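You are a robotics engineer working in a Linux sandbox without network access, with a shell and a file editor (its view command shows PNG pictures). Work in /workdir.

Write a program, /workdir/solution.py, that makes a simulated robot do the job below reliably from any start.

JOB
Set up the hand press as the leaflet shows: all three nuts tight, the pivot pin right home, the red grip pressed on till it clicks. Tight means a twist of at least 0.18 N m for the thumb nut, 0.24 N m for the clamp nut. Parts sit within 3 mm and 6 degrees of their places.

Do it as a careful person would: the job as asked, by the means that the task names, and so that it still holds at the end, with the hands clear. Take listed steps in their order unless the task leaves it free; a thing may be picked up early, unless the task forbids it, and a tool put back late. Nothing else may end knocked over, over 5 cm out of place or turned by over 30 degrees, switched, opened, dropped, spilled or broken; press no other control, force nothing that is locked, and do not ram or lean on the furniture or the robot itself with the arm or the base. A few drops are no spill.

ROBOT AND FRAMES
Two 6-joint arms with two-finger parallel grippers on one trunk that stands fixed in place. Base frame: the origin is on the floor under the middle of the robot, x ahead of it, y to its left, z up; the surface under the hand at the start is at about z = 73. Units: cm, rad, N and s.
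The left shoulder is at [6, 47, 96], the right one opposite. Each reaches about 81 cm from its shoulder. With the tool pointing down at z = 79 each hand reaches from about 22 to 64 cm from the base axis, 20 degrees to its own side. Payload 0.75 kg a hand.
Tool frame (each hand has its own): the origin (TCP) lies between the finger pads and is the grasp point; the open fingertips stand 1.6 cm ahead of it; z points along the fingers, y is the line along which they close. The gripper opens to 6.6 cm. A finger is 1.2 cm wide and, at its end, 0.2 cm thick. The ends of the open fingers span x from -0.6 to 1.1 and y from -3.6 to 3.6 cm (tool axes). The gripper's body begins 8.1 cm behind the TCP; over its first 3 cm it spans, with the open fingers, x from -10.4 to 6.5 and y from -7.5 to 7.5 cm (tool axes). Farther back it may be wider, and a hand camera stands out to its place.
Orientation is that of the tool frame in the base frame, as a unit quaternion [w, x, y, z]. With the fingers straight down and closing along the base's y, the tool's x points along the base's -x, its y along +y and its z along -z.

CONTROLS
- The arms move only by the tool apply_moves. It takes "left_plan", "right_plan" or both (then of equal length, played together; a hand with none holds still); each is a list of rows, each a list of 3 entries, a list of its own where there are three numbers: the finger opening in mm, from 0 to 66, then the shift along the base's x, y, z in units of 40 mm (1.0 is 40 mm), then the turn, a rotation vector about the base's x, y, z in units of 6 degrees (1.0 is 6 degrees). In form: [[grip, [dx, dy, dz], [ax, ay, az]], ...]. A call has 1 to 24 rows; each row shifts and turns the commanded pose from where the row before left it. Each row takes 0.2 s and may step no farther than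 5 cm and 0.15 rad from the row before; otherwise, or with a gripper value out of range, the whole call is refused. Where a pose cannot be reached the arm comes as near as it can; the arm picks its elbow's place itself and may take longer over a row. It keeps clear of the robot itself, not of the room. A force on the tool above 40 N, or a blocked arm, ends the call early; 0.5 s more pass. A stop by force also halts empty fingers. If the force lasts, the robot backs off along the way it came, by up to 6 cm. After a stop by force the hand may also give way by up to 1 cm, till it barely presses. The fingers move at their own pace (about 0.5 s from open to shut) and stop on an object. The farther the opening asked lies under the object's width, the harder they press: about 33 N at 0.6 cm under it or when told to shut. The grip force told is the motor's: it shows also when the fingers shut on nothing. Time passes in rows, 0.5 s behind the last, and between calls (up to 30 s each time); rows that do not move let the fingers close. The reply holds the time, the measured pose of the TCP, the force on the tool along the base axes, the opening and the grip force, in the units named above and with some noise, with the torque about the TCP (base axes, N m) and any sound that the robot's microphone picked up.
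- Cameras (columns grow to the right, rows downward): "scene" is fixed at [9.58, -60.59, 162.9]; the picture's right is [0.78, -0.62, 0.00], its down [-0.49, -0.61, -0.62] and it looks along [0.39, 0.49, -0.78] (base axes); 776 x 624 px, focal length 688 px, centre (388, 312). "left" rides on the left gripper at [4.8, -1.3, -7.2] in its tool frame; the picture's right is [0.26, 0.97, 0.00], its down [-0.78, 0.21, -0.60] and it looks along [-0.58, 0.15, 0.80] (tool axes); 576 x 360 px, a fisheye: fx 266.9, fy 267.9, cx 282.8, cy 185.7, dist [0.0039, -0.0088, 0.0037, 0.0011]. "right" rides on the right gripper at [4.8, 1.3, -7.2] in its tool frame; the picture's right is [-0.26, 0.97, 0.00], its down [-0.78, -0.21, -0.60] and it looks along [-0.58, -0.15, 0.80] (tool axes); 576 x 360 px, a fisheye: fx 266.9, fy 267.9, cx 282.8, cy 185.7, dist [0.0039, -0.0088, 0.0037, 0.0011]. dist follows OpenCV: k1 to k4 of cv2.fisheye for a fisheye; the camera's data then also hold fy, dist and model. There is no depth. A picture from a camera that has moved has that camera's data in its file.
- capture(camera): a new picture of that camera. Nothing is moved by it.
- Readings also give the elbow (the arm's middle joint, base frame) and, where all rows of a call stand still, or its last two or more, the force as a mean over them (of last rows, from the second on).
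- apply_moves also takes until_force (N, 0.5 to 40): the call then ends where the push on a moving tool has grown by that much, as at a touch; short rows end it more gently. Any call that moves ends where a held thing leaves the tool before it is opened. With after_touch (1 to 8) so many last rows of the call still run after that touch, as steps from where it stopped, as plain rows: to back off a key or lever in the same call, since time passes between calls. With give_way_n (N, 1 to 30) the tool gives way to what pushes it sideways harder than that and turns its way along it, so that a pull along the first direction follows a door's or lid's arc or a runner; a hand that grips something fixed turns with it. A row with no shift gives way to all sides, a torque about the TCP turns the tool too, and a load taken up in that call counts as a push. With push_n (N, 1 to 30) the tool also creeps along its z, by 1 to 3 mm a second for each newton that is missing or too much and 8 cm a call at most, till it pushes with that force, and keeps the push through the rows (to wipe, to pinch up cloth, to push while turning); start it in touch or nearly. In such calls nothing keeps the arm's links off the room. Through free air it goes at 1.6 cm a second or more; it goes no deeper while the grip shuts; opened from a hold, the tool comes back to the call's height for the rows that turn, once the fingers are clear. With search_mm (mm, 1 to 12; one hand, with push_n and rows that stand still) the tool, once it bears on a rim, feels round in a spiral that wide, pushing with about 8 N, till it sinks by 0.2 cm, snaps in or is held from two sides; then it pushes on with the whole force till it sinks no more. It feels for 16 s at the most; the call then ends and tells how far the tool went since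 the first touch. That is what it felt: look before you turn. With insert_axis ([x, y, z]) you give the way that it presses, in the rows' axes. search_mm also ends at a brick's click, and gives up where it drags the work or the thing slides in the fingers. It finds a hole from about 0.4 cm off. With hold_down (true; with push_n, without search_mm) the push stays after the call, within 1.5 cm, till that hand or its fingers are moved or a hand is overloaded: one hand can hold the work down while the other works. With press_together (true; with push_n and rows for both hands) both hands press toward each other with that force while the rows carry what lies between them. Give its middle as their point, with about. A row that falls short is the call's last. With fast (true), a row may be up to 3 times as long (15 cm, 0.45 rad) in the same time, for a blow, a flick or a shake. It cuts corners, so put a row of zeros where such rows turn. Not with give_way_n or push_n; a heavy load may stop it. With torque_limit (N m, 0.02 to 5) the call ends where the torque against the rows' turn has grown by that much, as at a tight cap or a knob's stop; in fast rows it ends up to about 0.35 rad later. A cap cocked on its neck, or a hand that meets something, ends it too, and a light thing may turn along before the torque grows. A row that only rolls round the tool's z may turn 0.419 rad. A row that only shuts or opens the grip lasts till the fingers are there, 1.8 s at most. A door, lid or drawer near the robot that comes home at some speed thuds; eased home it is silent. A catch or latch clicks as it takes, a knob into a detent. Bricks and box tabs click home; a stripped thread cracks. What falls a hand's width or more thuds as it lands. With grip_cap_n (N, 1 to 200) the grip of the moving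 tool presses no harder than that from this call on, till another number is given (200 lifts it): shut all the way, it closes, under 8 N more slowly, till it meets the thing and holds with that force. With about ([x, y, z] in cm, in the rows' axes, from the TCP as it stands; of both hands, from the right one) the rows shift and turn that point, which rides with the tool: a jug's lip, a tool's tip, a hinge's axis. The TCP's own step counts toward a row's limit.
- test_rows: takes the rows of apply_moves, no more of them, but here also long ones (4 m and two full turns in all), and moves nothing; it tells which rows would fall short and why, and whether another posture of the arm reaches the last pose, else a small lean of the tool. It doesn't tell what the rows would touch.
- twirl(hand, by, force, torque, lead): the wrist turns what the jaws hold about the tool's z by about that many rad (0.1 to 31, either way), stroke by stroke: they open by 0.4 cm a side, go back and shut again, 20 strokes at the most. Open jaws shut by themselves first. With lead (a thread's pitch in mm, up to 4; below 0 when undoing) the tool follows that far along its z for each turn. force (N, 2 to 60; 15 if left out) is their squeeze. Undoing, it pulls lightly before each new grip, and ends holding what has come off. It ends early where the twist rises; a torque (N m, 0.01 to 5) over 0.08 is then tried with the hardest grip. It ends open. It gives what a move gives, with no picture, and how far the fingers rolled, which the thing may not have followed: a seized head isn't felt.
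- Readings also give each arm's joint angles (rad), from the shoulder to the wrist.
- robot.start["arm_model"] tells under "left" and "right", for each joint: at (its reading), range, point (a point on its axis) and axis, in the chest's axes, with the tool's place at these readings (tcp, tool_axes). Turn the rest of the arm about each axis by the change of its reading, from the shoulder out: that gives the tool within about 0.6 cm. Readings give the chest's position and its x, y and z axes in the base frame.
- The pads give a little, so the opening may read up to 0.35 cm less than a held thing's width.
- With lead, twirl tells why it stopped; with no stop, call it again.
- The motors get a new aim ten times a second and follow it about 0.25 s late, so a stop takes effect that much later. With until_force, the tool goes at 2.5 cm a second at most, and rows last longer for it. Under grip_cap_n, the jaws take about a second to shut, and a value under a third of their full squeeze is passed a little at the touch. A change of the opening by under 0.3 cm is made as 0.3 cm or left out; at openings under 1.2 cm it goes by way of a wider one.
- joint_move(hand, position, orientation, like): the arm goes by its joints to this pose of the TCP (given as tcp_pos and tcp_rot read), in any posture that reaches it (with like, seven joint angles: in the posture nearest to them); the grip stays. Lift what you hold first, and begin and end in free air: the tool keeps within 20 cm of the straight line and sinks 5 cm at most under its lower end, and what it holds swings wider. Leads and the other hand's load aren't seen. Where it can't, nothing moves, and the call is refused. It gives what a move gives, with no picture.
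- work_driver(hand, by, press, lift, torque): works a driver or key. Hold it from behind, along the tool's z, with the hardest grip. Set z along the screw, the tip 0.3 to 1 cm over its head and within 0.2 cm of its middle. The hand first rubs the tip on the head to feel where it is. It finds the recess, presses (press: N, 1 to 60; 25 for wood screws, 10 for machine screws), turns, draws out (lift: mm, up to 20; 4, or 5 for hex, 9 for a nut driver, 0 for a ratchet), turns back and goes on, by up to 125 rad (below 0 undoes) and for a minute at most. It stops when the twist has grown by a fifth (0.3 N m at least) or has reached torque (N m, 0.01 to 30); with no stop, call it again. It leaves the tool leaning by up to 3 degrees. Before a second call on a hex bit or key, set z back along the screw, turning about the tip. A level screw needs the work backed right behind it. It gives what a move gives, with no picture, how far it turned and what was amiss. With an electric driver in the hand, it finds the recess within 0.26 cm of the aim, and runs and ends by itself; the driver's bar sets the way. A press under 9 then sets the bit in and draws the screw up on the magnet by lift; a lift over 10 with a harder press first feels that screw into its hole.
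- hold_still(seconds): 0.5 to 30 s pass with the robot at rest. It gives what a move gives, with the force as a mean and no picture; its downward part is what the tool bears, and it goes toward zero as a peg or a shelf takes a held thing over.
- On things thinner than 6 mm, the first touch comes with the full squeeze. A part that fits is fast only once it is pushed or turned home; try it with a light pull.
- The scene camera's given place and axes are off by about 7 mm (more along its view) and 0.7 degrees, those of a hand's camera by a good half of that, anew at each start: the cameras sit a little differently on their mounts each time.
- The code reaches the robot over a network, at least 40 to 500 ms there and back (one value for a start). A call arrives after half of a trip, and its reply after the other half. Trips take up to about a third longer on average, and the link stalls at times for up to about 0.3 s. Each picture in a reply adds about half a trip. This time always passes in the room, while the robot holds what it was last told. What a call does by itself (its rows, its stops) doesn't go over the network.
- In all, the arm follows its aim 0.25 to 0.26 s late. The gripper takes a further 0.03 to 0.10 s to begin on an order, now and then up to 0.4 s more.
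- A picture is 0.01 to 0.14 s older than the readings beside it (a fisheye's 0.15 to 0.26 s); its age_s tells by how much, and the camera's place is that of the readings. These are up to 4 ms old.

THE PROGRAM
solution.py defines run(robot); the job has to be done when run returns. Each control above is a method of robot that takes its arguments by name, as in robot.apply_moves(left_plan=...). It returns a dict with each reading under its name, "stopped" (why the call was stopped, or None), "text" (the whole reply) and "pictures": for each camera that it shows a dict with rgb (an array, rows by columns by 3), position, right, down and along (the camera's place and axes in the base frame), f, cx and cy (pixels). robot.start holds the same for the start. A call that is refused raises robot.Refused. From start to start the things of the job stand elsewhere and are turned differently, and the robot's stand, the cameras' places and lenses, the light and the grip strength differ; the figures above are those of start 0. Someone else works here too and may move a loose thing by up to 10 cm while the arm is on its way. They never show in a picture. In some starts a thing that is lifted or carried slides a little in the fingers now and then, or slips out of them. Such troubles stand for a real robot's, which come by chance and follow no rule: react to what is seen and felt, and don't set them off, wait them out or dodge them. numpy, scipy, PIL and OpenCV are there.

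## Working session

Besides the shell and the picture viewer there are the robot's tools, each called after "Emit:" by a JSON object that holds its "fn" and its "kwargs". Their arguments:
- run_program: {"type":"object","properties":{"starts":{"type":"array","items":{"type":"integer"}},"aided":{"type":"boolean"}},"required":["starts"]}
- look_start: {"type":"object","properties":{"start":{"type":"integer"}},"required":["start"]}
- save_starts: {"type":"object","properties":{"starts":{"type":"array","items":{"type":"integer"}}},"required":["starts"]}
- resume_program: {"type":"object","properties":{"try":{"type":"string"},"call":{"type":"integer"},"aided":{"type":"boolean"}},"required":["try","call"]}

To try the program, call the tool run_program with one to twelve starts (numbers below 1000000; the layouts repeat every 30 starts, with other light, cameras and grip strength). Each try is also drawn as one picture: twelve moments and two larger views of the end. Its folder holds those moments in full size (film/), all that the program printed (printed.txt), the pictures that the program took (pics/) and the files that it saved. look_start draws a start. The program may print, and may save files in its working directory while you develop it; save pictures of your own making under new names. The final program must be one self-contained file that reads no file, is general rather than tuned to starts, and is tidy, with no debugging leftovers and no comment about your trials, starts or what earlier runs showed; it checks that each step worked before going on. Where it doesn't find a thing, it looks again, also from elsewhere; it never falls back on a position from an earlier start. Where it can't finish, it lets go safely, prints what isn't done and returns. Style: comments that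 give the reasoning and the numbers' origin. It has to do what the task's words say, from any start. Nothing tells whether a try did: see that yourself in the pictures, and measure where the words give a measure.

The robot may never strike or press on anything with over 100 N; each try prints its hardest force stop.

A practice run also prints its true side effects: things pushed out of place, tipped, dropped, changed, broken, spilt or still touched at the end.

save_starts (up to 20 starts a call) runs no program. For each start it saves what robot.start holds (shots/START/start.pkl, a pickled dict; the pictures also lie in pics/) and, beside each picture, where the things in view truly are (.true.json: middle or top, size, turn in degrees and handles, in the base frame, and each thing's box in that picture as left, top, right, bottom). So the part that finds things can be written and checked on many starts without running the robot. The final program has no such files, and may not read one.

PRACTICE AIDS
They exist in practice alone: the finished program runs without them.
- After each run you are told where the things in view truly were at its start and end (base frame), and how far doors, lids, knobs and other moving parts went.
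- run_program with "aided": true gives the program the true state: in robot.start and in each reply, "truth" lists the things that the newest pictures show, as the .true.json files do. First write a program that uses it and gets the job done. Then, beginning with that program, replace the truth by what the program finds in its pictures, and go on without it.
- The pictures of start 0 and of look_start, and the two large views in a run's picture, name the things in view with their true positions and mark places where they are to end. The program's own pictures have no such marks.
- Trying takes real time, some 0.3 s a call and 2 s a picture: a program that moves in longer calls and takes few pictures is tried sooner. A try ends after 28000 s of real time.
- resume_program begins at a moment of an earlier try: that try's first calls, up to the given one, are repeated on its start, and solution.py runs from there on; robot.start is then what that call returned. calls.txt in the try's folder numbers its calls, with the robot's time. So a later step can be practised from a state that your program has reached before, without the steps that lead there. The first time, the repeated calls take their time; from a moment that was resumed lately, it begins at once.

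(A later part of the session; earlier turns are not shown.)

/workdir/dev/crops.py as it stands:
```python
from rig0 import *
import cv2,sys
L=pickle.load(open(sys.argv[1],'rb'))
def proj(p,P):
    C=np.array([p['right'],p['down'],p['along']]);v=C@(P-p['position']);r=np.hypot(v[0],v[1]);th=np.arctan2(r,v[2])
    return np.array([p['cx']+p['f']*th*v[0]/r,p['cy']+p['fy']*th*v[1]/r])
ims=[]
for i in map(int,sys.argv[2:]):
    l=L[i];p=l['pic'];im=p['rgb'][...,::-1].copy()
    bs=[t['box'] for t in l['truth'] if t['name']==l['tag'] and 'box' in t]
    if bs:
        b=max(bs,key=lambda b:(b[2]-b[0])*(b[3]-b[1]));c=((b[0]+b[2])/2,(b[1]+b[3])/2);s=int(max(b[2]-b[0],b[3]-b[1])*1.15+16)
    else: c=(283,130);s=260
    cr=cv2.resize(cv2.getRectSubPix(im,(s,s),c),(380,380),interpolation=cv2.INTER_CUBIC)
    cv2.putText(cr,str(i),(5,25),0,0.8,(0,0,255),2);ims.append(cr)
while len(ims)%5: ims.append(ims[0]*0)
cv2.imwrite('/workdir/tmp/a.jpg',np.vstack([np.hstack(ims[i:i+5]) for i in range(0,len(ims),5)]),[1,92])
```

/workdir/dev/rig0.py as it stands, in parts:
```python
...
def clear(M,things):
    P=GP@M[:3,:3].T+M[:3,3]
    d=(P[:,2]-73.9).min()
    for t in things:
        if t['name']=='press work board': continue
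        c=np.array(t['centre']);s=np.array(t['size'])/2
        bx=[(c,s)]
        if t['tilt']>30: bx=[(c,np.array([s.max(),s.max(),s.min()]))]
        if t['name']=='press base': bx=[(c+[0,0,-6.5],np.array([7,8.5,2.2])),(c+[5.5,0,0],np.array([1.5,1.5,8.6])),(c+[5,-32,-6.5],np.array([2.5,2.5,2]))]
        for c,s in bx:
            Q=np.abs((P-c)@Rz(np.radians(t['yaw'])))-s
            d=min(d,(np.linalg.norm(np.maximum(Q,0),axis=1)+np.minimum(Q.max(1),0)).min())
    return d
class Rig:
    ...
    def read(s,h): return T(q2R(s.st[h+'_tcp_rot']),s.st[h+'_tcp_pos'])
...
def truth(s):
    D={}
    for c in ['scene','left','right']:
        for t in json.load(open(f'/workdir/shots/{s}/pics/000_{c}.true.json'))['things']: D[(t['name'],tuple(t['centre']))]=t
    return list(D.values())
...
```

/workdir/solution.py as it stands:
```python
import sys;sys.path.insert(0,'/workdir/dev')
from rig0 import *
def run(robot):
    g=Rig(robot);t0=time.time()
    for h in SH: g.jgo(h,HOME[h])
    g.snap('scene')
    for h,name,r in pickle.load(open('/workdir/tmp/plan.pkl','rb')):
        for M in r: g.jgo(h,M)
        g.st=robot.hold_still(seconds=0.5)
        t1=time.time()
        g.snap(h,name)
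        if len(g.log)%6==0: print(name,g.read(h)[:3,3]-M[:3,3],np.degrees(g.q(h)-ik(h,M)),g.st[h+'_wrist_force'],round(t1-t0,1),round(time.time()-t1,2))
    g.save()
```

View /workdir/tmp/b.jpg

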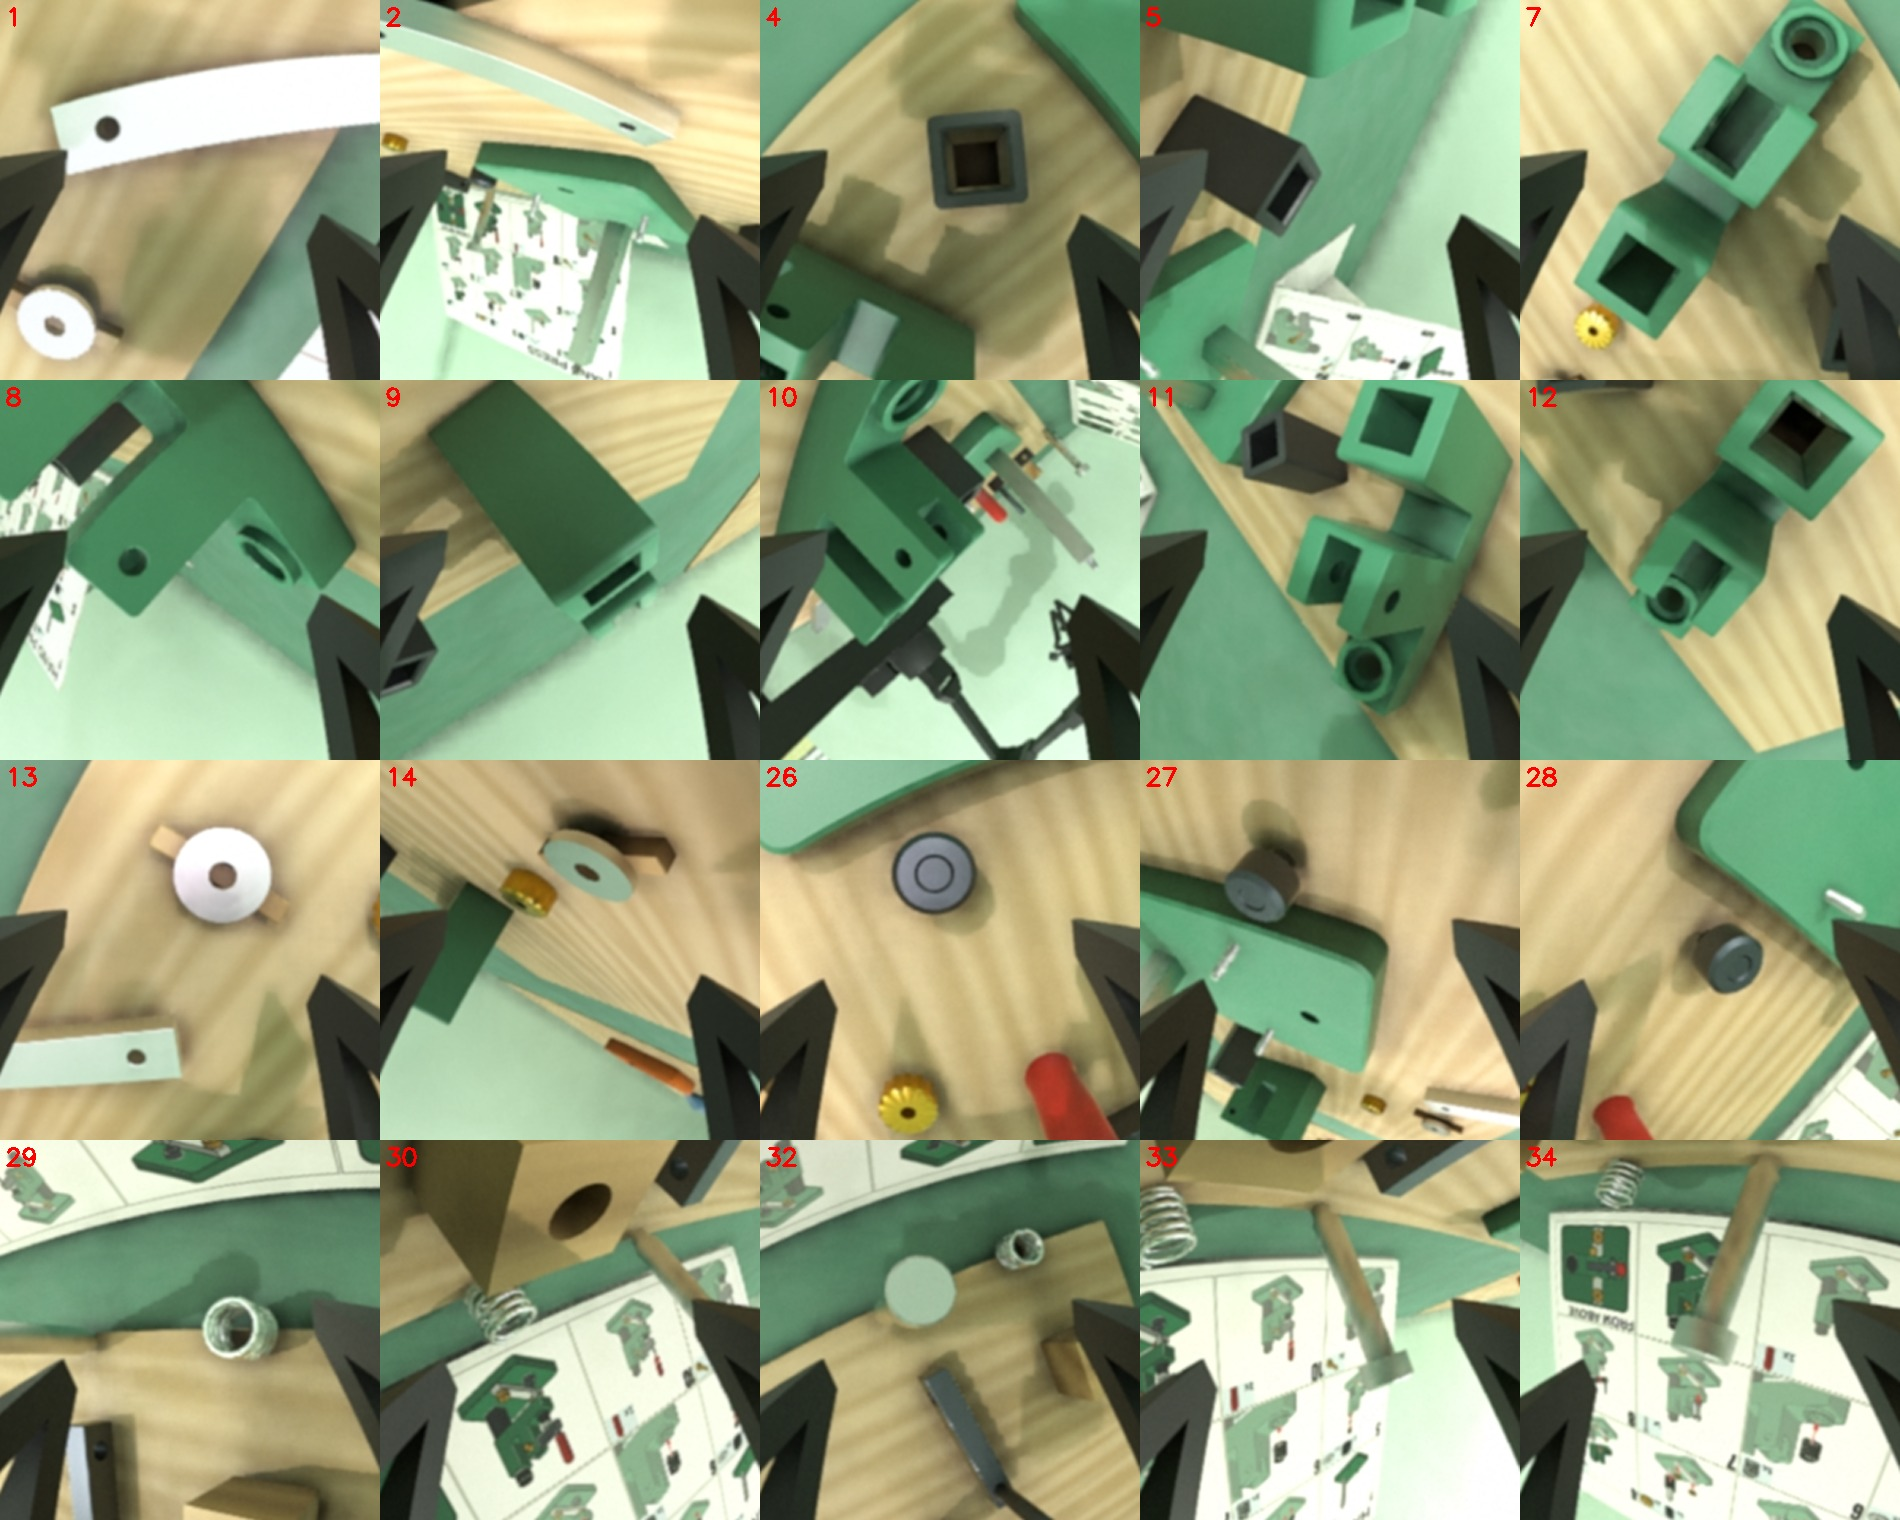

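View /workdir/tmp/a.jpg

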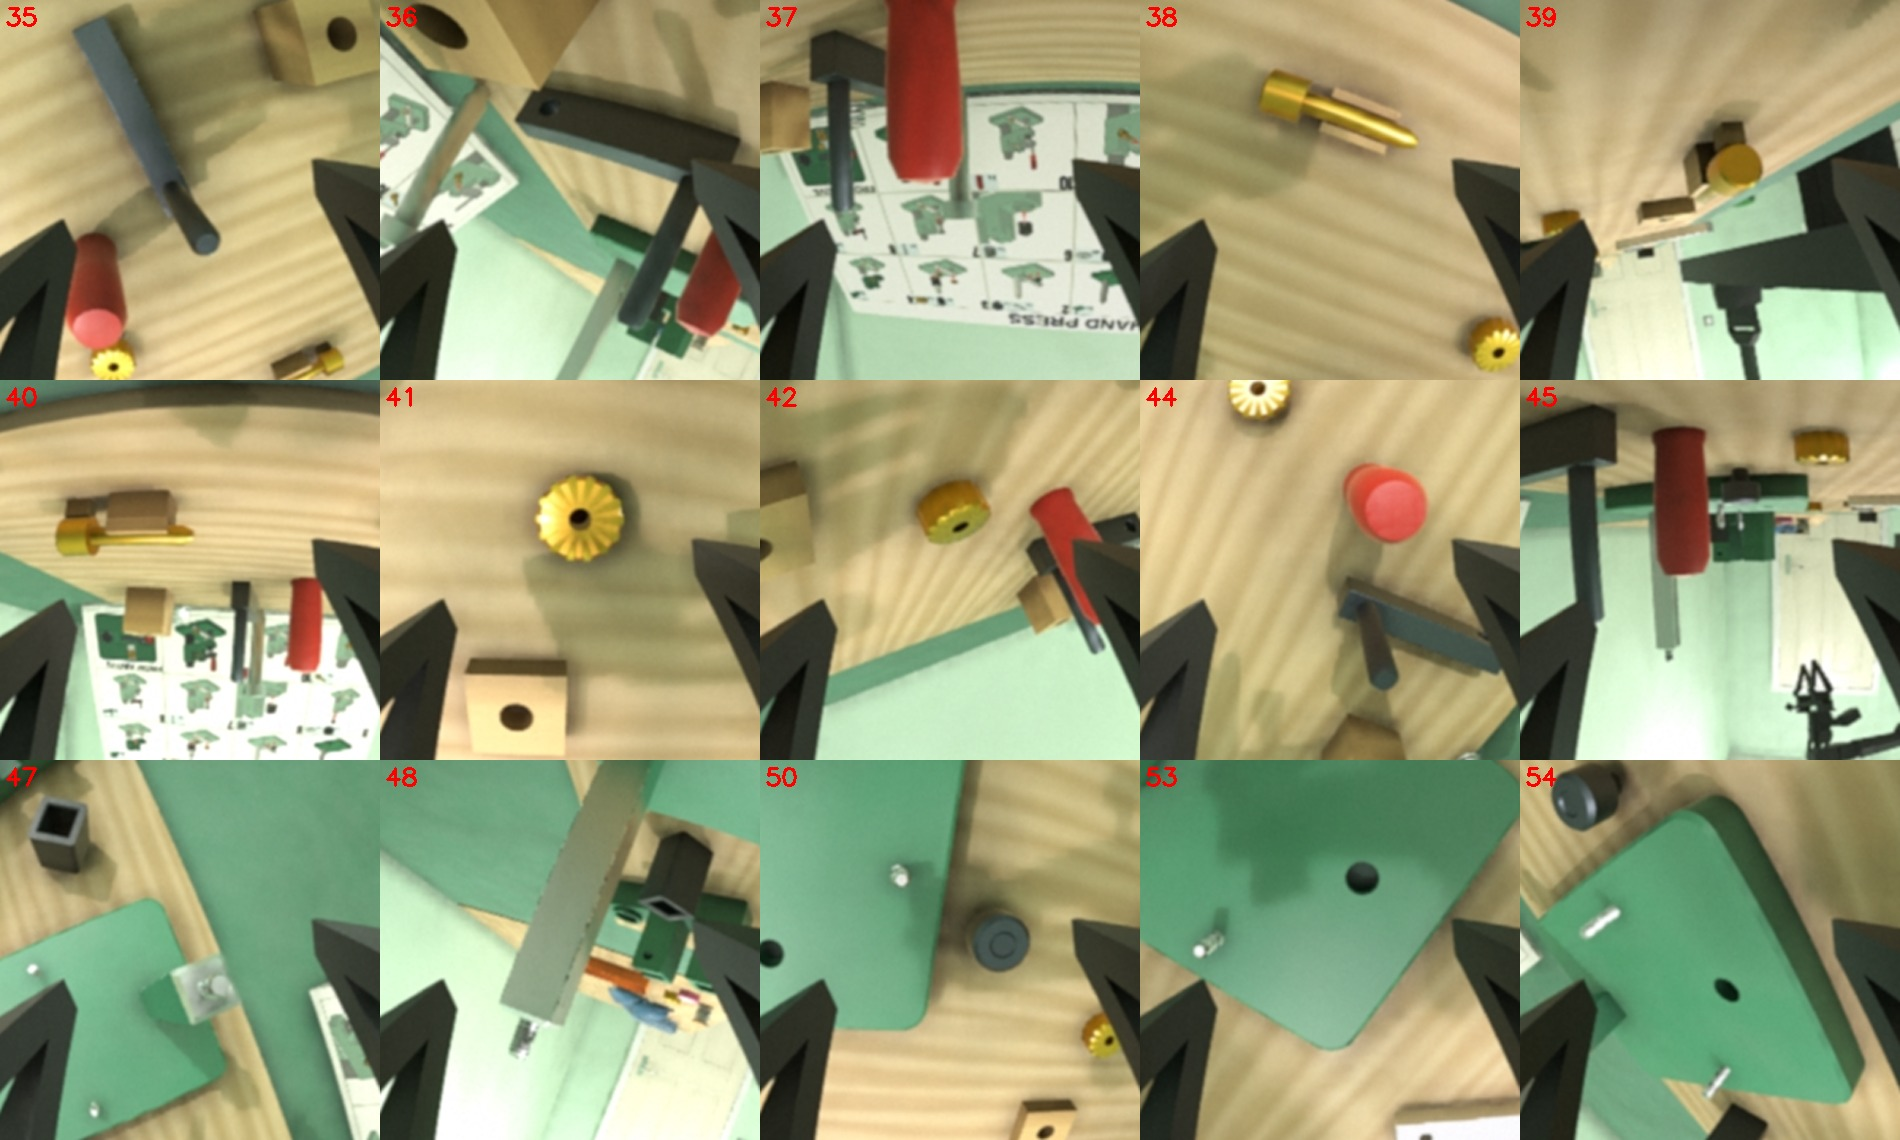

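```bash
mkdir -p /workdir/src && cd /workdir
cat > src/a_math.py <<'E'
import itertools

import cv2
import numpy as np

# Lengths are in cm, angles in rad, forces in N. A pose is a 4 x 4 matrix.

DEG = np.pi / 180
X, Y, Z = np.eye(3)
norm = np.linalg.norm
inv = np.linalg.inv


def unit(v):
    return v / np.maximum(norm(v, axis=-1, keepdims=True), 1e-12)


def rot(v):
    return cv2.Rodrigues(np.asarray(v, float))[0]


def rotvec(R):
    axis = np.array([R[2, 1] - R[1, 2], R[0, 2] - R[2, 0], R[1, 0] - R[0, 1]]) / 2
    if np.trace(R[:3, :3]) > 0:     # OpenCV rounds very small turns to nothing
        return unit(axis) * np.arctan2(norm(axis), (np.trace(R[:3, :3]) - 1) / 2)
    return cv2.Rodrigues(np.ascontiguousarray(R[:3, :3]))[0].ravel()


def angle(a, b):
    return np.arccos(np.clip(unit(a) @ unit(b), -1, 1))


def wrap(a, period=2 * np.pi):
    return (a + period / 2) % period - period / 2


def heading(v):
    return np.arctan2(v[1], v[0])


def turn_onto(a, b):
    """The smallest rotation that takes direction a to direction b."""
    return rot(unit(np.cross(a, b)) * angle(a, b))


def pose(p=(0, 0, 0), R=np.eye(3)):
    M = np.eye(4)
    M[:3, :3], M[:3, 3] = R, p
    return M


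def place(M, points):
    return np.asarray(points, float) @ M[:3, :3].T + M[:3, 3]


def shifted(M, d):
    return pose(d) @ M


def turned(M, v, pivot):
    """M turned by the rotation vector v about a point."""
    R = rot(v)
    return pose(pivot - R @ pivot, R) @ M


def nudged(M, step):
    """M turned about its own origin by step[:3] and shifted by step[3:]."""
    return pose(M[:3, 3] + step[3:], rot(step[:3]) @ M[:3, :3])


def step_to(A, B):
    """The step with nudged(A, step) == B."""
    return np.r_[rotvec(B[:3, :3] @ A[:3, :3].T), B[:3, 3] - A[:3, 3]]


def quaternion_matrix(q):
    return rot(unit(np.array(q[1:])) * 2 * np.arctan2(norm(q[1:]), q[0]))
E
cat > src/c_solid.py <<'E'
# ---------------------------------------------------------------- shapes

class Solid:
    """A rectangle of half sizes (a, b), grown by the radii of a profile [(radius, z), ...].

    That covers boxes, rounded boxes and turned parts. It holds the short edge pieces that can
    show in a picture, each with the normals of its two faces, and a hull of planes for hiding.
    A profile of one point is a flat outline on a face, such as the rim of a hole.
    """
    PIECE = 0.35

    def __init__(self, profile, a=0.0, b=0.0, frame=np.eye(4), creases=None, soft=False):
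        prof = np.array(profile, float)
        self.frame, self.flat = frame, len(prof) == 1
        self.half, self.radius = np.array([a, b]), prof[:, 0].max()
        self.z0, self.z1 = prof[0, 1], prof[-1, 1]
        steps = 10 if self.radius > 0.5 else 6 if a == 0 else 2
        turns = np.concatenate([np.linspace(k, k + 1, steps + 1) for k in range(4)]) * np.pi / 2
        out = np.c_[np.cos(turns), np.sin(turns), 0 * turns]
        corners = np.repeat([[a, b, 0], [-a, b, 0], [-a, -b, 0], [a, -b, 0]], steps + 1, axis=0)
        rings = [corners + r * out + z * Z for r, z in prof]
        side = unit(out + np.roll(out, -1, 0))
        slopes = [unit(np.array([q[1] - p[1], p[0] - q[0]])) for p, q in zip(prof, prof[1:])]
        slopes = [(0, 1 if self.flat else -1)] + slopes + [(0, 1)]
        faces = [side * s + Z * c for s, c in slopes]
        # A rounded crease shows as a broad change of shade, so it is trusted less.
        trust = 0.3 if soft else 1.0
        edges = []
        for i, ring in enumerate(rings):
            sharp = trust * (creases is None or i in creases)
            edges += zip(ring, np.roll(ring, -1, 0), faces[i], faces[i + 1], itertools.repeat(sharp))
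            if i:
                upright = trust * (steps == 2) * (np.arange(len(ring)) % 3 == 1)
                edges += zip(rings[i - 1], ring, faces[i], np.roll(faces[i], 1, 0), upright)
        pieces = []
        for p, q, n1, n2, sharp in edges:
            n = int(np.ceil(norm(q - p) / self.PIECE - 1e-6))
            pieces += [np.r_[p + (q - p) * (k + 0.5) / n, (q - p) / n, n1, n2, sharp] for k in range(n)]
        self.pieces = np.array(pieces)
        self.pieces[:, :12] = (self.pieces[:, :12].reshape(-1, 3) @ frame[:3, :3].T).reshape(-1, 12)
        self.pieces[:, :3] += frame[:3, 3]
        normals = np.vstack([[rot(Z * k * np.pi / 6) @ X for k in range(12)], Z, -Z]) @ frame[:3, :3].T
        self.vertices = place(frame, np.vstack(rings))
        self.hull = np.c_[normals, -(self.vertices @ normals.T).max(0)]

    def distance(self, points):
        p = (points - self.frame[:3, 3]) @ self.frame[:3, :3]
        q = np.abs(p[:, :2]) - self.half
        across = norm(np.maximum(q, 0), axis=1) + np.minimum(q.max(1), 0) - self.radius
        along = np.maximum(self.z0 - p[:, 2], p[:, 2] - self.z1)
        return np.hypot(np.maximum(across, 0), np.maximum(along, 0)) + np.minimum(np.maximum(across, along), 0)
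E
cat > dev/vis0.py <<'E'
import numpy as np,cv2,pickle,json,itertools
exec(open('/workdir/src/a_math.py').read())
exec(open('/workdir/src/c_solid.py').read())
np.set_printoptions(precision=2,suppress=True,linewidth=200)
def box(x0,x1,y0,y1,z0,z1,r=0.0,corner=None):
    corner=r if corner is None else corner
    F=pose([(x0+x1)/2,(y0+y1)/2,0]);a=(x1-x0)/2-corner;b=(y1-y0)/2-corner
    if r==0: return Solid([(corner,z0),(corner,z1)],a,b,F)
    k=0.293*r
    return Solid([(corner-r,z0),(corner-k,z0+k),(corner,z0+r),(corner,z1-r),(corner-k,z1-k),(corner-r,z1)],a,b,F,(1,4),True)
def lathe(prof,at=(0,0,0),R=np.eye(3),creases=None): return Solid(prof,frame=pose(at,R),creases=creases)
def rim(r,at,n=Z,a=0): return Solid([(r,0)],a,a,pose(at,turn_onto(Z,n) if n[2]>-0.9 else rot(X*np.pi)))
class Shape:
    def __init__(s,*solids):
        s.solids=[x for x in solids if not x.flat]
        P=[]
        for x in solids:
            p=x.pieces
            if not x.flat:
                for o in s.solids:
                    if o is not x: p=p[o.distance(p[:,:3])>0.06]
            P.append(p)
        s.pieces=np.vstack(P);s.hulls=np.array([x.hull for x in s.solids])
class View:
    def __init__(s,p):
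        s.read=pose(p['position'],np.array([p['right'],p['down'],p['along']]).T)
        u,_,v=np.linalg.svd(s.read[:3,:3]);s.read[:3,:3]=u@v
        s.pose=s.read.copy();s.rgb=p['rgb']
        s.f=np.array([p['f'],p.get('fy',p['f'])]);s.c=np.array([p['cx'],p['cy']]);s.dist=p.get('dist')
        im=s.rgb.astype(np.float32)/255
        s.im=cv2.GaussianBlur(im@np.array([[.33,.33,.33],[.8,-.8,0],[.35,.35,-.7]],np.float32).T,(0,0),0.6)
        s.level=cv2.GaussianBlur(s.im[...,0],(0,0),3)+0.15
        s.mask=np.ones(im.shape[:2],bool)
    def lens(s,p):
        if s.dist is None: return p[...,:2]/np.maximum(p[...,2:],1e-3)*s.f+s.c
        r=np.maximum(norm(p[...,:2],axis=-1,keepdims=True),1e-9);t=np.arctan2(r,p[...,2:]);u=np.minimum(t*t,2.2);k=s.dist
        return p[...,:2]/r*t*(1+u*(k[0]+u*(k[1]+u*(k[2]+u*k[3]))))*s.f+s.c
    def px(s,P): return s.lens((P-s.pose[:3,3])@s.pose[:3,:3])
    def inside(s,u):
        h,w=s.mask.shape;i=np.round(u).astype(int)
        return (u[:,0]>3)&(u[:,1]>3)&(u[:,0]<w-4)&(u[:,1]<h-4)&s.mask[i[:,1].clip(0,h-1),i[:,0].clip(0,w-1)]
    def maps(s,blur):
        gx=cv2.Sobel(s.im,-1,1,0)/8;gy=cv2.Sobel(s.im,-1,0,1)/8
        a=(gx*gx).sum(2);b=(gx*gy).sum(2);c=(gy*gy).sum(2);m=np.sqrt(a+c)/s.level
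        out=[]
        for k in range(8):
            t=k*np.pi/8;d=(a*np.cos(t)**2+2*b*np.cos(t)*np.sin(t)+c*np.sin(t)**2)/(a+c+1e-9)
            e=(m*m/(m*m+0.035**2)*d**5).astype(np.float32)
            out.append(cv2.GaussianBlur(e,(0,0),blur))
        return np.array(out)
def hidden(eye,P,hulls):
    e=hulls[...,:3]@eye+hulls[...,3]
    hid=np.zeros(len(P),bool)
    for H,e0 in zip(hulls,e):
        d=(P-eye)@H[:,:3].T
        with np.errstate(divide='ignore',invalid='ignore'): t=-e0/d
        lo=np.where(d<0,t,0).max(1).clip(0);hi=np.where(d>0,t,1).min(1).clip(None,1)
        hid|=lo<hi
    return hid
def edges(v,shape,M,others=()):
    eye=place(inv(M),v.pose[:3,3]);p=shape.pieces;d=unit(eye-p[:,:3])
    f1=(d*p[:,6:9]).sum(1);f2=(d*p[:,9:12]).sum(1)
    w=np.where(f1*f2<0,1.0,p[:,12]*((f1>0)|(f2>0)))
    k=w>0;p=p[k];w=w[k]
    P=place(M,p[:,:3]);u=v.px(P);k=v.inside(u)&((P-v.pose[:3,3])@v.pose[:3,2]>0.5);p,w,P,u=p[k],w[k],P[k],u[k]
    H=[shape.hulls@inv(M)+[0,0,0,0.07]]+[o.hulls@inv(Mo)+[0,0,0,0.03] for o,Mo in others]
    k=~hidden(v.pose[:3,3],P,np.concatenate(H));p,w,P,u=p[k],w[k],P[k],u[k]
    t=v.px(place(M,p[:,:3]+p[:,3:6]/2))-v.px(place(M,p[:,:3]-p[:,3:6]/2));l=norm(t,axis=1)
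    n=unit(t)[:,::-1]*[1,-1]
    return dict(p=p[:,:3],P=P,u=u,n=n,w=w*np.minimum(l,6)/4,l=l)
def probe(v,E,reach):
    s=np.arange(-reach-1,reach+1.01,0.5);n=E['n'];t=n[:,::-1]*[1,-1]*np.minimum(E['l'],6)[:,None]/3
    g=(E['u'][:,None]+s[None,:,None]*n[:,None]).astype(np.float32)
    pr=sum(cv2.remap(v.im,(g+k*t[:,None]).astype(np.float32),None,cv2.INTER_CUBIC,borderMode=cv2.BORDER_REPLICATE) for k in(-1,0,1))/3
    i=np.round(E['u']).astype(int)
    m=norm(pr[:,2:]-pr[:,:-2],axis=2)/v.level[i[:,1],i[:,0]][:,None];s=s[2:-2]
    a,b,c=m[:,:-2],m[:,1:-1],m[:,2:]
    q=b*b/(b*b+0.035**2)*((b>=a)&(b>c))
    j=(q*np.sqrt(b)*np.exp(-(s/reach)**2*1.5)).argmax(1);r=np.arange(len(j));a,b,c=a[r,j],b[r,j],c[r,j]
    return s[j]+0.25*(c-a)/np.maximum(2*b-a-c,1e-6)*(q[r,j]>0),q[r,j]
def grad(v,E):
    return np.stack([((v.px(E['P']+1e-3*a)-E['u'])*E['n']).sum(1)*1e3 for a in np.eye(3)],1)
def draw(v,objs,z=3):
    im=cv2.resize(v.rgb[...,::-1],None,fx=z,fy=z,interpolation=cv2.INTER_CUBIC).copy()
    for i,(s,M) in enumerate(objs):
        E=edges(v,s,M,objs[:i]+objs[i+1:])
        for u in E['u']: cv2.circle(im,tuple(np.round(((u+0.5)*z-0.5)*8).astype(int)),8,(255,0,255),-1,cv2.LINE_AA,3)
    return im
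E
cat > dev/tri.py <<'E'
# grid-labelled zooms for reading off coordinates
from vis0 import *
import sys
L=pickle.load(open('../runs/004_start0/log.pkl','rb'))
ims=[cv2.resize(L[i]['pic']['rgb'][...,::-1],None,fx=1.6,fy=1.6,interpolation=cv2.INTER_CUBIC) for i in [8,54,6,52]]
cv2.imwrite('../tmp/a.jpg',np.vstack([np.hstack(ims[:2]),np.hstack(ims[2:])]))
E
cd dev && python3 tri.py
```

```text
(no output)
```

View /workdir/tmp/a.jpg

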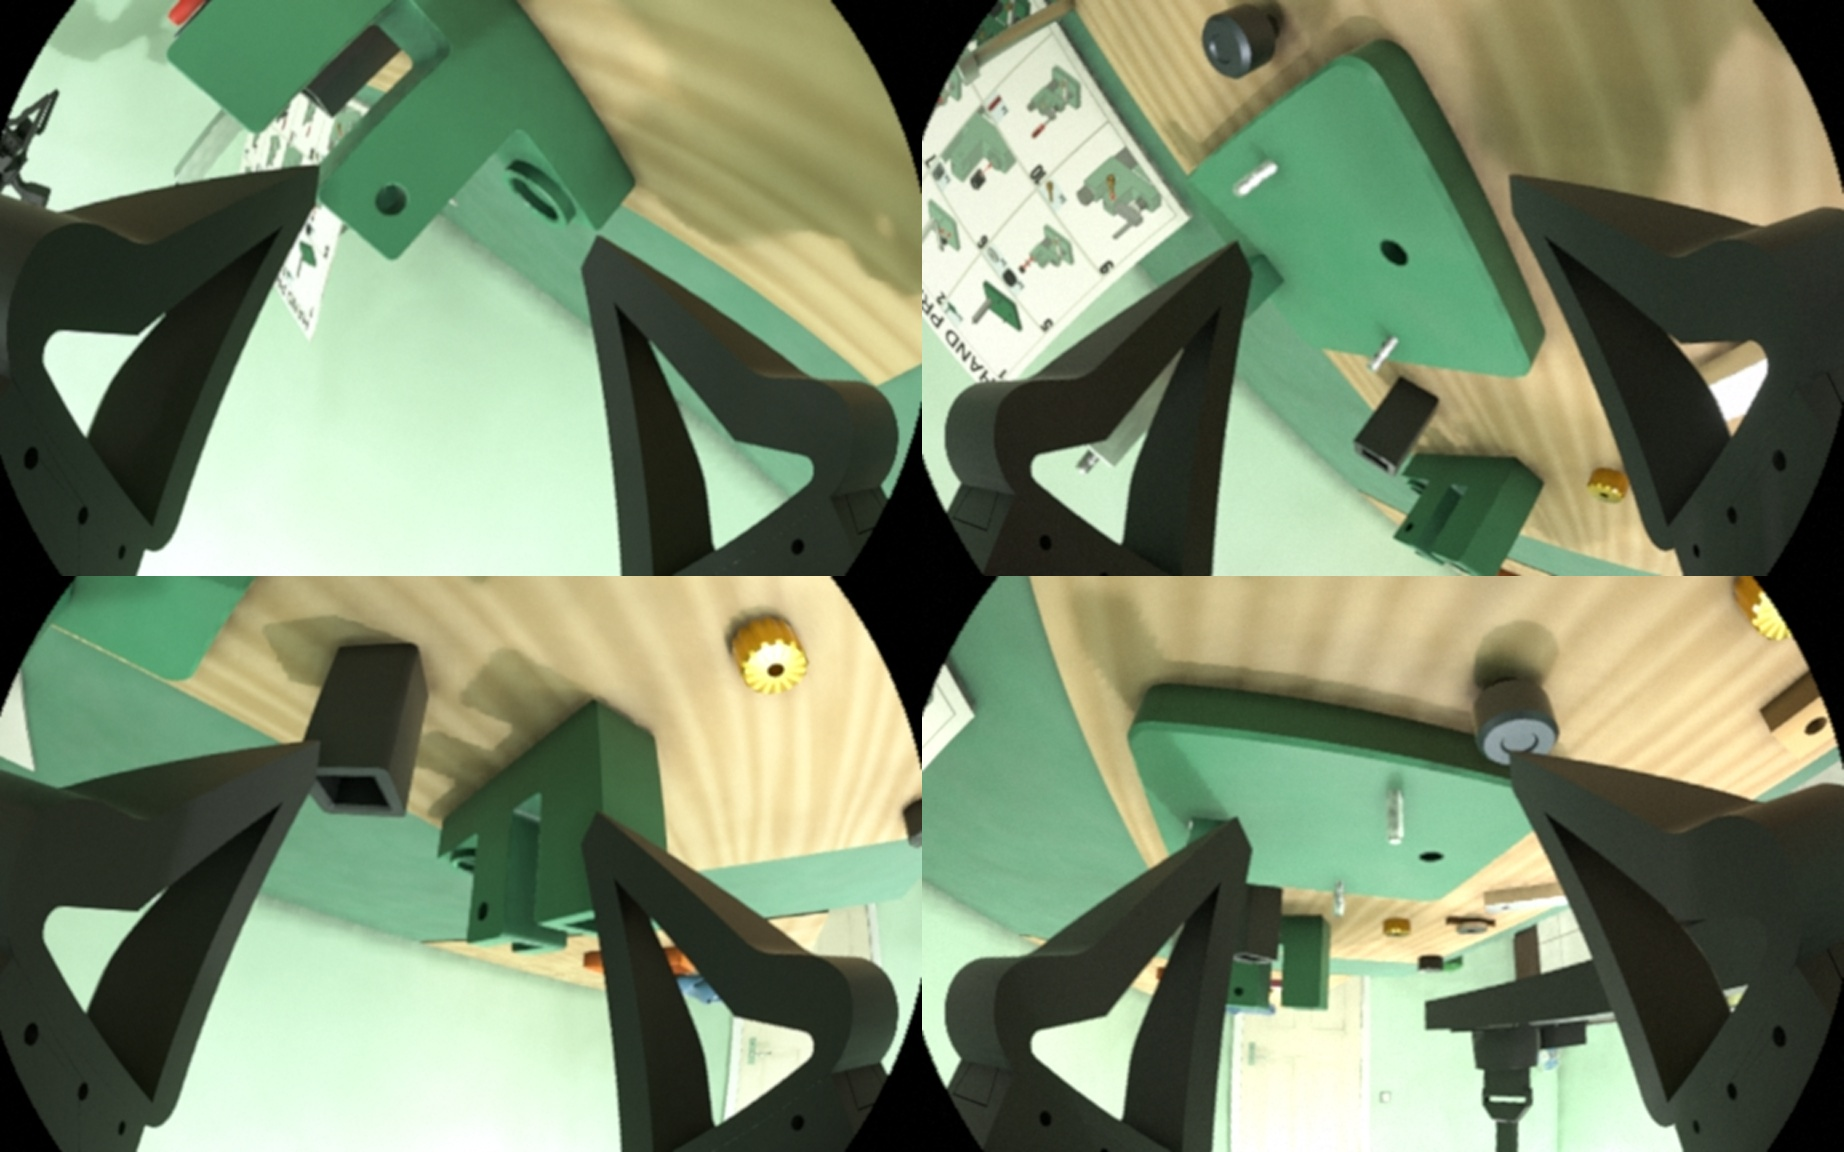

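```bash
cd /workdir/dev && python3 - <<'E'
import re
s=open('vis0.py').read()
s=s.replace("p=shape.pieces;d=unit","p=np.c_[shape.pieces,np.arange(len(shape.pieces))];d=unit").replace("return dict(p=p[:,:3],","return dict(i=p[:,13].astype(int),p=p[:,:3],")
open('vis0.py','w').write(s)
E
cat > pm.py <<'E'
from vis0 import *
import os
RY=rot(-X*np.pi/2)
def base(p): return Shape(box(-8.5,8.5,-7,7,0,p['h'],p['r'],p['c']),box(p['cx']-p['cw'],p['cx']+p['cw'],-p['cw'],p['cw'],p['h'],p['ch'],0,0.05),
   lathe([(p['cr'],p['ch']),(p['cr'],17.1),(p['cr']-.1,17.2)],(p['cx'],0,0)),*[lathe([(p['sr'],p['h']),(p['sr'],p['sh']-.08),(p['sr']-.08,p['sh'])],(p['sx'],k*p['sy'],0)) for k in(-1,1)],rim(p['dr'],(p['dx'],0,p['h'])))
def board(p): return Shape(box(p['x0'],p['x1'],-40,40,-0.9,0),box(p['ax']-p['aw'],p['ax']+p['aw'],p['ay']-p['aw'],p['ay']+p['aw'],0,p['ah']),rim(p['ar'],(p['ax'],p['ay'],p['ah'])),
   box(p['bx']-p['bw'],p['bx']+p['bw'],p['by']-p['bw'],p['by']+p['bw'],0,p['bh']),rim(p['br'],(p['bx'],p['by'],p['bh'])))
def head(p):
    w=p['w'];r=p['r']
    return Shape(box(-p['cx'],p['bx'],-w,w,0,p['h'],r),box(p['n'],0,-w,w,0,p['ah'],r),box(p['f0'],p['f1'],-w,w,0.5,p['sz'],r),box(p['f0'],p['f1'],p['s'],w,1,p['fh'],r),box(p['f0'],p['f1'],-w,-p['s'],1,p['fh'],r),box(p['sb'],p['f1'],-w,w,1,p['fh'],r),
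     rim(0,(0,0,p['h']),a=p['hole']),lathe([(p['ro'],p['ah']),(p['ro'],p['rh'])],(p['rx'],0,0)),rim(p['ri'],(p['rx'],0,p['rh'])),rim(p['pr'],(p['px'],w,p['pz']),Y),rim(p['pr'],(p['px'],-w,p['pz']),-Y))
def spacer(p): return Shape(box(-p['w'],p['w'],-p['w'],p['w'],0,p['h'],0,p['c']),rim(0,(0,0,p['h']),a=p['hole']))
def fence(p): return Shape(box(-p['l'],p['l'],-p['w'],p['w'],0,p['h']),rim(p['r'],(p['s'],0,p['h'])),rim(p['r'],(-p['s'],0,p['h'])))
def die(p): return Shape(lathe([(p['s']-.1,0),(p['s'],.1),(p['s'],p['z'])]),lathe([(p['r'],p['z']),(p['r'],p['h']-p['c']),(p['r']-p['c'],p['h'])],creases=(0,2)))
def nut(p): return Shape(lathe([(p['r']-.08,0),(p['r'],0.08),(p['r'],p['h']-.08),(p['r']-.08,p['h'])],creases=(2,)),rim(p['hole'],(0,0,p['h'])))
def clamp(p): return Shape(lathe([(p['r']-.1,0),(p['r'],0.1),(p['r'],p['h']-.1),(p['r']-.1,p['h'])],creases=(2,)))
def washer(p): return Shape(lathe([(p['r'],0),(p['r'],p['h'])]),rim(p['hole'],(0,0,p['h'])))
def ram(p): return Shape(lathe([(p['t'],0),(p['s'],p['th']),(p['s'],p['z'])],creases=(0,)),lathe([(p['r'],p['z']),(p['r'],p['h'])]))
def grip(p): return Shape(lathe([(p['r0'],0),(p['r1'],0.4),(p['r2'],1.0),(p['r3'],2.2),(p['r4'],3.6),(p['r5'],5),(p['r6'],5.9),(p['r7'],p['h'])],creases=(0,7)))
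def lever(p): return Shape(box(p['x0'],p['x1'],-p['w'],p['w'],0,p['h']),lathe([(p['r'],p['h']),(p['r'],p['t']-.1),(p['r']-.1,p['t'])],(p['rx'],0,0)),rim(p['pr'],(p['px'],p['w'],p['pz']),Y),rim(p['pr'],(p['px'],-p['w'],p['pz']),-Y))
def pin(p): return Shape(lathe([(p['t'],p['z0']),(p['s'],p['th']),(p['s'],p['z'])],creases=(0,)),lathe([(p['r'],p['z']),(p['r'],2.75)]))
def spring(p): return Shape(lathe([(p['r'],0),(p['r'],p['h'])]),rim(p['hole'],(0,0,p['h'])))
PAR=dict(base=dict(h=1.81,r=0.2,c=1.1,cx=5.5,cw=1.0,ch=15.7,cr=0.4,sr=0.3,sh=4.0,sx=-1.5,sy=5.0,dr=0.62,dx=-5.0),
 board=dict(x0=-21.75,x1=11.75,ax=5,ay=-32.5,aw=2,ah=4,ar=0.75,bx=-16,by=-16,bw=1.81,bh=1.3,br=0.62),
 head=dict(w=1.8,r=0.2,cx=1.8,bx=1.8,h=8.6,n=-12.5,ah=2.4,f0=-7.3,f1=-4.0,sz=5.6,s=0.78,fh=8.2,sb=-4.5,hole=1.05,ro=1.45,rh=2.8,rx=-10.5,ri=1.13,pr=0.42,px=-6,pz=6.9),
 spacer=dict(w=1.6,h=5.5,c=0.3,hole=1.05),fence=dict(l=6.6,w=1.1,h=1.2,r=0.36,s=5.0),die=dict(s=0.58,z=1.2,r=1.3,h=2.5,c=0.12),nut=dict(r=1.2,h=1.3,hole=0.3),clamp=dict(r=1.7,h=2.0),washer=dict(r=1.5,h=0.4,hole=0.45),
 ram=dict(t=0.3,s=0.7,th=0.9,z=8.2,r=1.2,h=9.2),grip=dict(r0=1.08,r1=1.05,r2=1.0,r3=1.12,r4=1.2,r5=1.15,r6=1.1,r7=0.85,h=6.4),lever=dict(x0=-4.5,x1=4.5,w=0.71,h=2.0,r=0.48,t=7.5,rx=-3.7,pr=0.42,px=3.4,pz=1.0),
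 pin=dict(t=0.15,z0=-2.75,s=0.4,th=-2.1,z=1.4,r=0.8),spring=dict(r=1.05,h=2.2,hole=0.8))
FN={k:globals()[k] for k in PAR}
KEY={'lower die':'die','guide fence':'fence','square spacer':'spacer','press head':'head','thick washer':'washer','return spring':'spring','press ram':'ram','press lever':'lever','pivot pin':'pin','thumb nut':'nut','clamp nut':'clamp','lever grip':'grip','press base':'base'}
def truth(s):
    D={}
    for c in ['scene','left','right']:
        for t in json.load(open(f'/workdir/shots/{s}/pics/000_{c}.true.json'))['things']: D[(t['name'],tuple(t['centre']))]=t
    return list(D.values())
def poses(things):
    O=[]
    for t in things:
        k=KEY.get(t['name'])
        if not k or (t['tilt']>2 and k!='pin'): continue
        M=pose([*t['centre'][:2],t['foot_top_z'][0]],rot(Z*t['yaw']*DEG))
        if k in('base','head','lever'): M=M@pose(R=rot(Z*np.pi/2))
        if k=='head': M=M@pose([5.35,0,0])
        if k=='pin': M=pose(t['centre'],rot(X*np.pi/2))
        O.append([k,M])
        if k=='base': O.append(['board',M])
    return O
def coarse(v,objs):
    E=[edges(v,s,M,objs[:i]+objs[i+1:]) for i,(s,M) in enumerate(objs)]
    P=np.vstack([e['P'] for e in E]);n=np.vstack([e['n'] for e in E]);w=np.concatenate([e['w'] for e in E])
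    k=np.round(np.arctan2(n[:,1],n[:,0])/np.pi*8).astype(int)%8
    rng=np.random.default_rng(0);S=np.array([3*DEG]*3+[0.5]*3);pop=rng.normal(size=(1500,6))*S
    def sc(x,m):
        C=nudged(v.pose,x);u=v.lens((P-C[:3,3])@C[:3,:3]);i=v.inside(u);u=np.round(u[i]).astype(int)
        return (m[k[i],u[:,1],u[:,0]]*w[i]).sum()
    for b,f in[(5,.3),(4,.2),(3,.15),(2,.1),(1.5,.06),(1,.04),(1,.02)]:
        m=v.maps(b);m=m-np.array([cv2.GaussianBlur(x,(0,0),12) for x in m]);s=np.array([sc(x,m) for x in pop]);best=pop[np.argsort(-s)[:10]]
        pop=np.vstack([best,np.repeat(best,50,0)+rng.normal(size=(500,6))*S*f])
    v.pose=nudged(v.pose,best[0]);return s.max()/w.sum()
E
cat > ba0.py <<'E'
from pm import *
L=pickle.load(open('../runs/004_start0/log.pkl','rb'))
O=poses(truth(0));SHP={k:FN[k](PAR[k]) for k in PAR}
objs=[(SHP[k],M) for k,M in O]
V={}
for h in['left','right']:
    mx=np.percentile([l['pic']['rgb'].max(2) for l in L if l['cam']==h],70,axis=0)
    m=cv2.dilate((mx<110).astype(np.uint8),np.ones((11,11),np.uint8))==0
    for i,l in enumerate(L):
        if l['cam']==h and l['tag']!='home' and not 15<=i<=25:
            v=View(l['pic']);v.mask=m;s=coarse(v,objs);V[i]=(v.pose,m)
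            d=step_to(v.read,v.pose);print(i,round(s,2),d[:3]/DEG,d[3:],'|',d[:3]@v.read[:3,:3]/DEG)
pickle.dump(V,open('../tmp/V0.pkl','wb'))
ims=[]
for i in [8,11,54,35,38,48]:
    v=View(L[i]['pic']);v.pose,v.mask=V[i];ims.append(draw(v,objs,1.7)[:520])
cv2.imwrite('../tmp/a.jpg',np.vstack([np.hstack(ims[i:i+2]) for i in range(0,6,2)]))
E
export OMP_NUM_THREADS=1; time python3 ba0.py
```

```text
1 0.48 [0.05 1.25 2.15] [ 0.48  1.11 -0.15] | [-0.68  1.85 -1.51]
2 0.23 [-1.29 -1.07  4.66] [1.62 0.25 0.76] | [-2.83  4.03 -0.51]
3 0.42 [1.61 3.15 2.66] [1.04 0.9  0.09] | [1.43 3.47 2.35]
4 0.35 [0.6  3.25 1.72] [ 0.71  0.91 -0.29] | [-2.94  2.06 -1.01]
5 0.32 [-0.15  0.58  4.31] [0.9  1.07 0.02] | [ 3.69  1.83 -1.39]
6 0.36 [-0.19  3.28  1.48] [0.63 1.19 0.09] | [2.15 2.39 1.63]
7 0.41 [-1.63  3.76  0.72] [ 0.11  0.59 -0.48] | [-3.47 -2.03 -1.06]
8 0.18 [-2.54 -0.36  2.98] [1.72 0.39 0.74] | [-3.27  1.08 -1.9 ]
9 0.36 [0.07 3.4  3.68] [0.8  0.79 0.4 ] | [4.87 1.16 0.34]
10 0.26 [-4.78  1.41  0.83] [0.79 0.6  0.41] | [-3.13  3.73  1.36]
11 0.3 [-2.34  0.7   1.75] [0.98 0.21 0.64] | [ 0.71 -0.57 -2.86]
12 0.42 [-1.52  2.46  1.01] [0.65 0.94 0.13] | [ 2.38  1.85 -0.54]
13 0.46 [-1.2   3.55  1.58] [0.65 0.36 0.14] | [ 0.78 -2.38 -3.21]
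14 0.25 [1.57 1.69 4.77] [1.27 1.25 0.17] | [-2.37  4.25  2.09]
26 0.39 [-0.87 -1.82  2.41] [-0.64  0.4   0.13] | [ 0.12  2.88 -1.25]
27 0.36 [-2.33 -0.93  3.03] [-0.3   0.49  0.3 ] | [ 0.81  3.01 -2.4 ]
28 0.31 [-0.76 -1.09  3.46] [-0.71  0.4   0.23] | [ 0.63  2.74 -2.4 ]
29 0.27 [-2.82 -0.8   2.5 ] [-0.5   0.85  0.09] | [-0.65  3.12 -2.17]
30 0.28 [-3.1   0.22  3.66] [0.44 0.23 0.25] | [ 3.2   1.65 -3.18]
31 0.31 [-2.61 -1.41  2.39] [-0.51  0.71  0.22] | [-0.02  3.52 -1.46]
32 0.37 [-1.19 -0.94  2.85] [-0.35  0.88  0.44] | [ 2.11  1.08 -2.19]
33 0.32 [-2.72 -1.45  1.87] [-0.64  0.13 -0.07] | [ 1.6   1.63 -2.79]
34 0.29 [-1.85 -2.17  2.63] [-0.67  1.03 -0.02] | [-3.47  1.66 -0.48]
35 0.35 [-1.25 -1.51  2.77] [-0.42  0.79  0.37] | [ 2.42  1.69 -1.67]
36 0.28 [-3.04 -1.07  2.07] [-0.87  0.33  0.33] | [ 1.34  2.87 -2.16]
37 0.29 [-1.34 -0.14  2.49] [-0.65  0.89 -0.02] | [-0.49  2.73 -0.55]
38 0.4 [-0.75 -1.31  3.36] [-0.02  0.07 -0.06] | [-1.13  0.47 -3.47]
39 0.3 [-1.08 -1.28  3.04] [-0.26  0.31 -0.08] | [ 1.88  2.79 -0.84]
40 0.33 [-0.18  0.54  4.13] [-0.65  0.1   0.14] | [ 0.26  4.14 -0.4 ]
41 0.42 [-0.21 -1.59  3.25] [-0.54  0.71  0.24] | [ 1.63  1.68 -2.77]
42 0.39 [-0.59  0.02  3.29] [-0.5   0.58  0.25] | [ 0.8   3.16 -0.71]
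43 0.33 [-1.09 -0.12  3.74] [-0.38  0.57  0.13] | [-0.56  3.33 -1.94]
44 0.31 [-1.1  -1.32  2.75] [-0.33  0.07 -0.15] | [-1.51  1.95 -2.1 ]
45 0.33 [-1.93 -1.16  1.93] [-0.8   0.54 -0.08] | [ 1.66  2.25 -0.99]
46 0.29 [-1.28  0.34  3.73] [-0.55  0.42  0.07] | [ 0.64  3.72 -1.19]
47 0.43 [-1.61 -2.14  2.1 ] [-0.63  0.58 -0.09] | [-0.21  2.7  -2.05]
48 0.33 [-2.   -2.09  1.66] [-0.55  0.27 -0.08] | [ 0.79  2.16 -2.41]
49 0.4 [-1.85 -1.25  2.44] [-0.57  0.8   0.37] | [-2.24  2.08 -1.26]
50 0.36 [-1.2  -1.44  2.86] [-0.56  0.85  0.17] | [ 1.78  2.51 -1.5 ]
51 0.33 [-2.69 -0.77  2.6 ] [-0.67  0.18  0.15] | [ 1.36  1.79 -3.09]
52 0.34 [-1.44 -2.14  2.34] [-0.21  0.53  0.07] | [ 1.96  1.59 -2.41]
53 0.45 [-0.94 -1.53  2.67] [-0.19  0.85  0.23] | [ 1.46  0.49 -2.83]
54 0.37 [-1.   -0.9   3.53] [-0.18  0.75  0.25] | [-1.77  1.7  -2.87]
55 0.35 [-0.94 -0.71  2.6 ] [-0.49  0.55  0.32] | [-0.18  2.77 -0.65]
real	1m3.620s
user	1m3.255s
sys	0m0.300s
```

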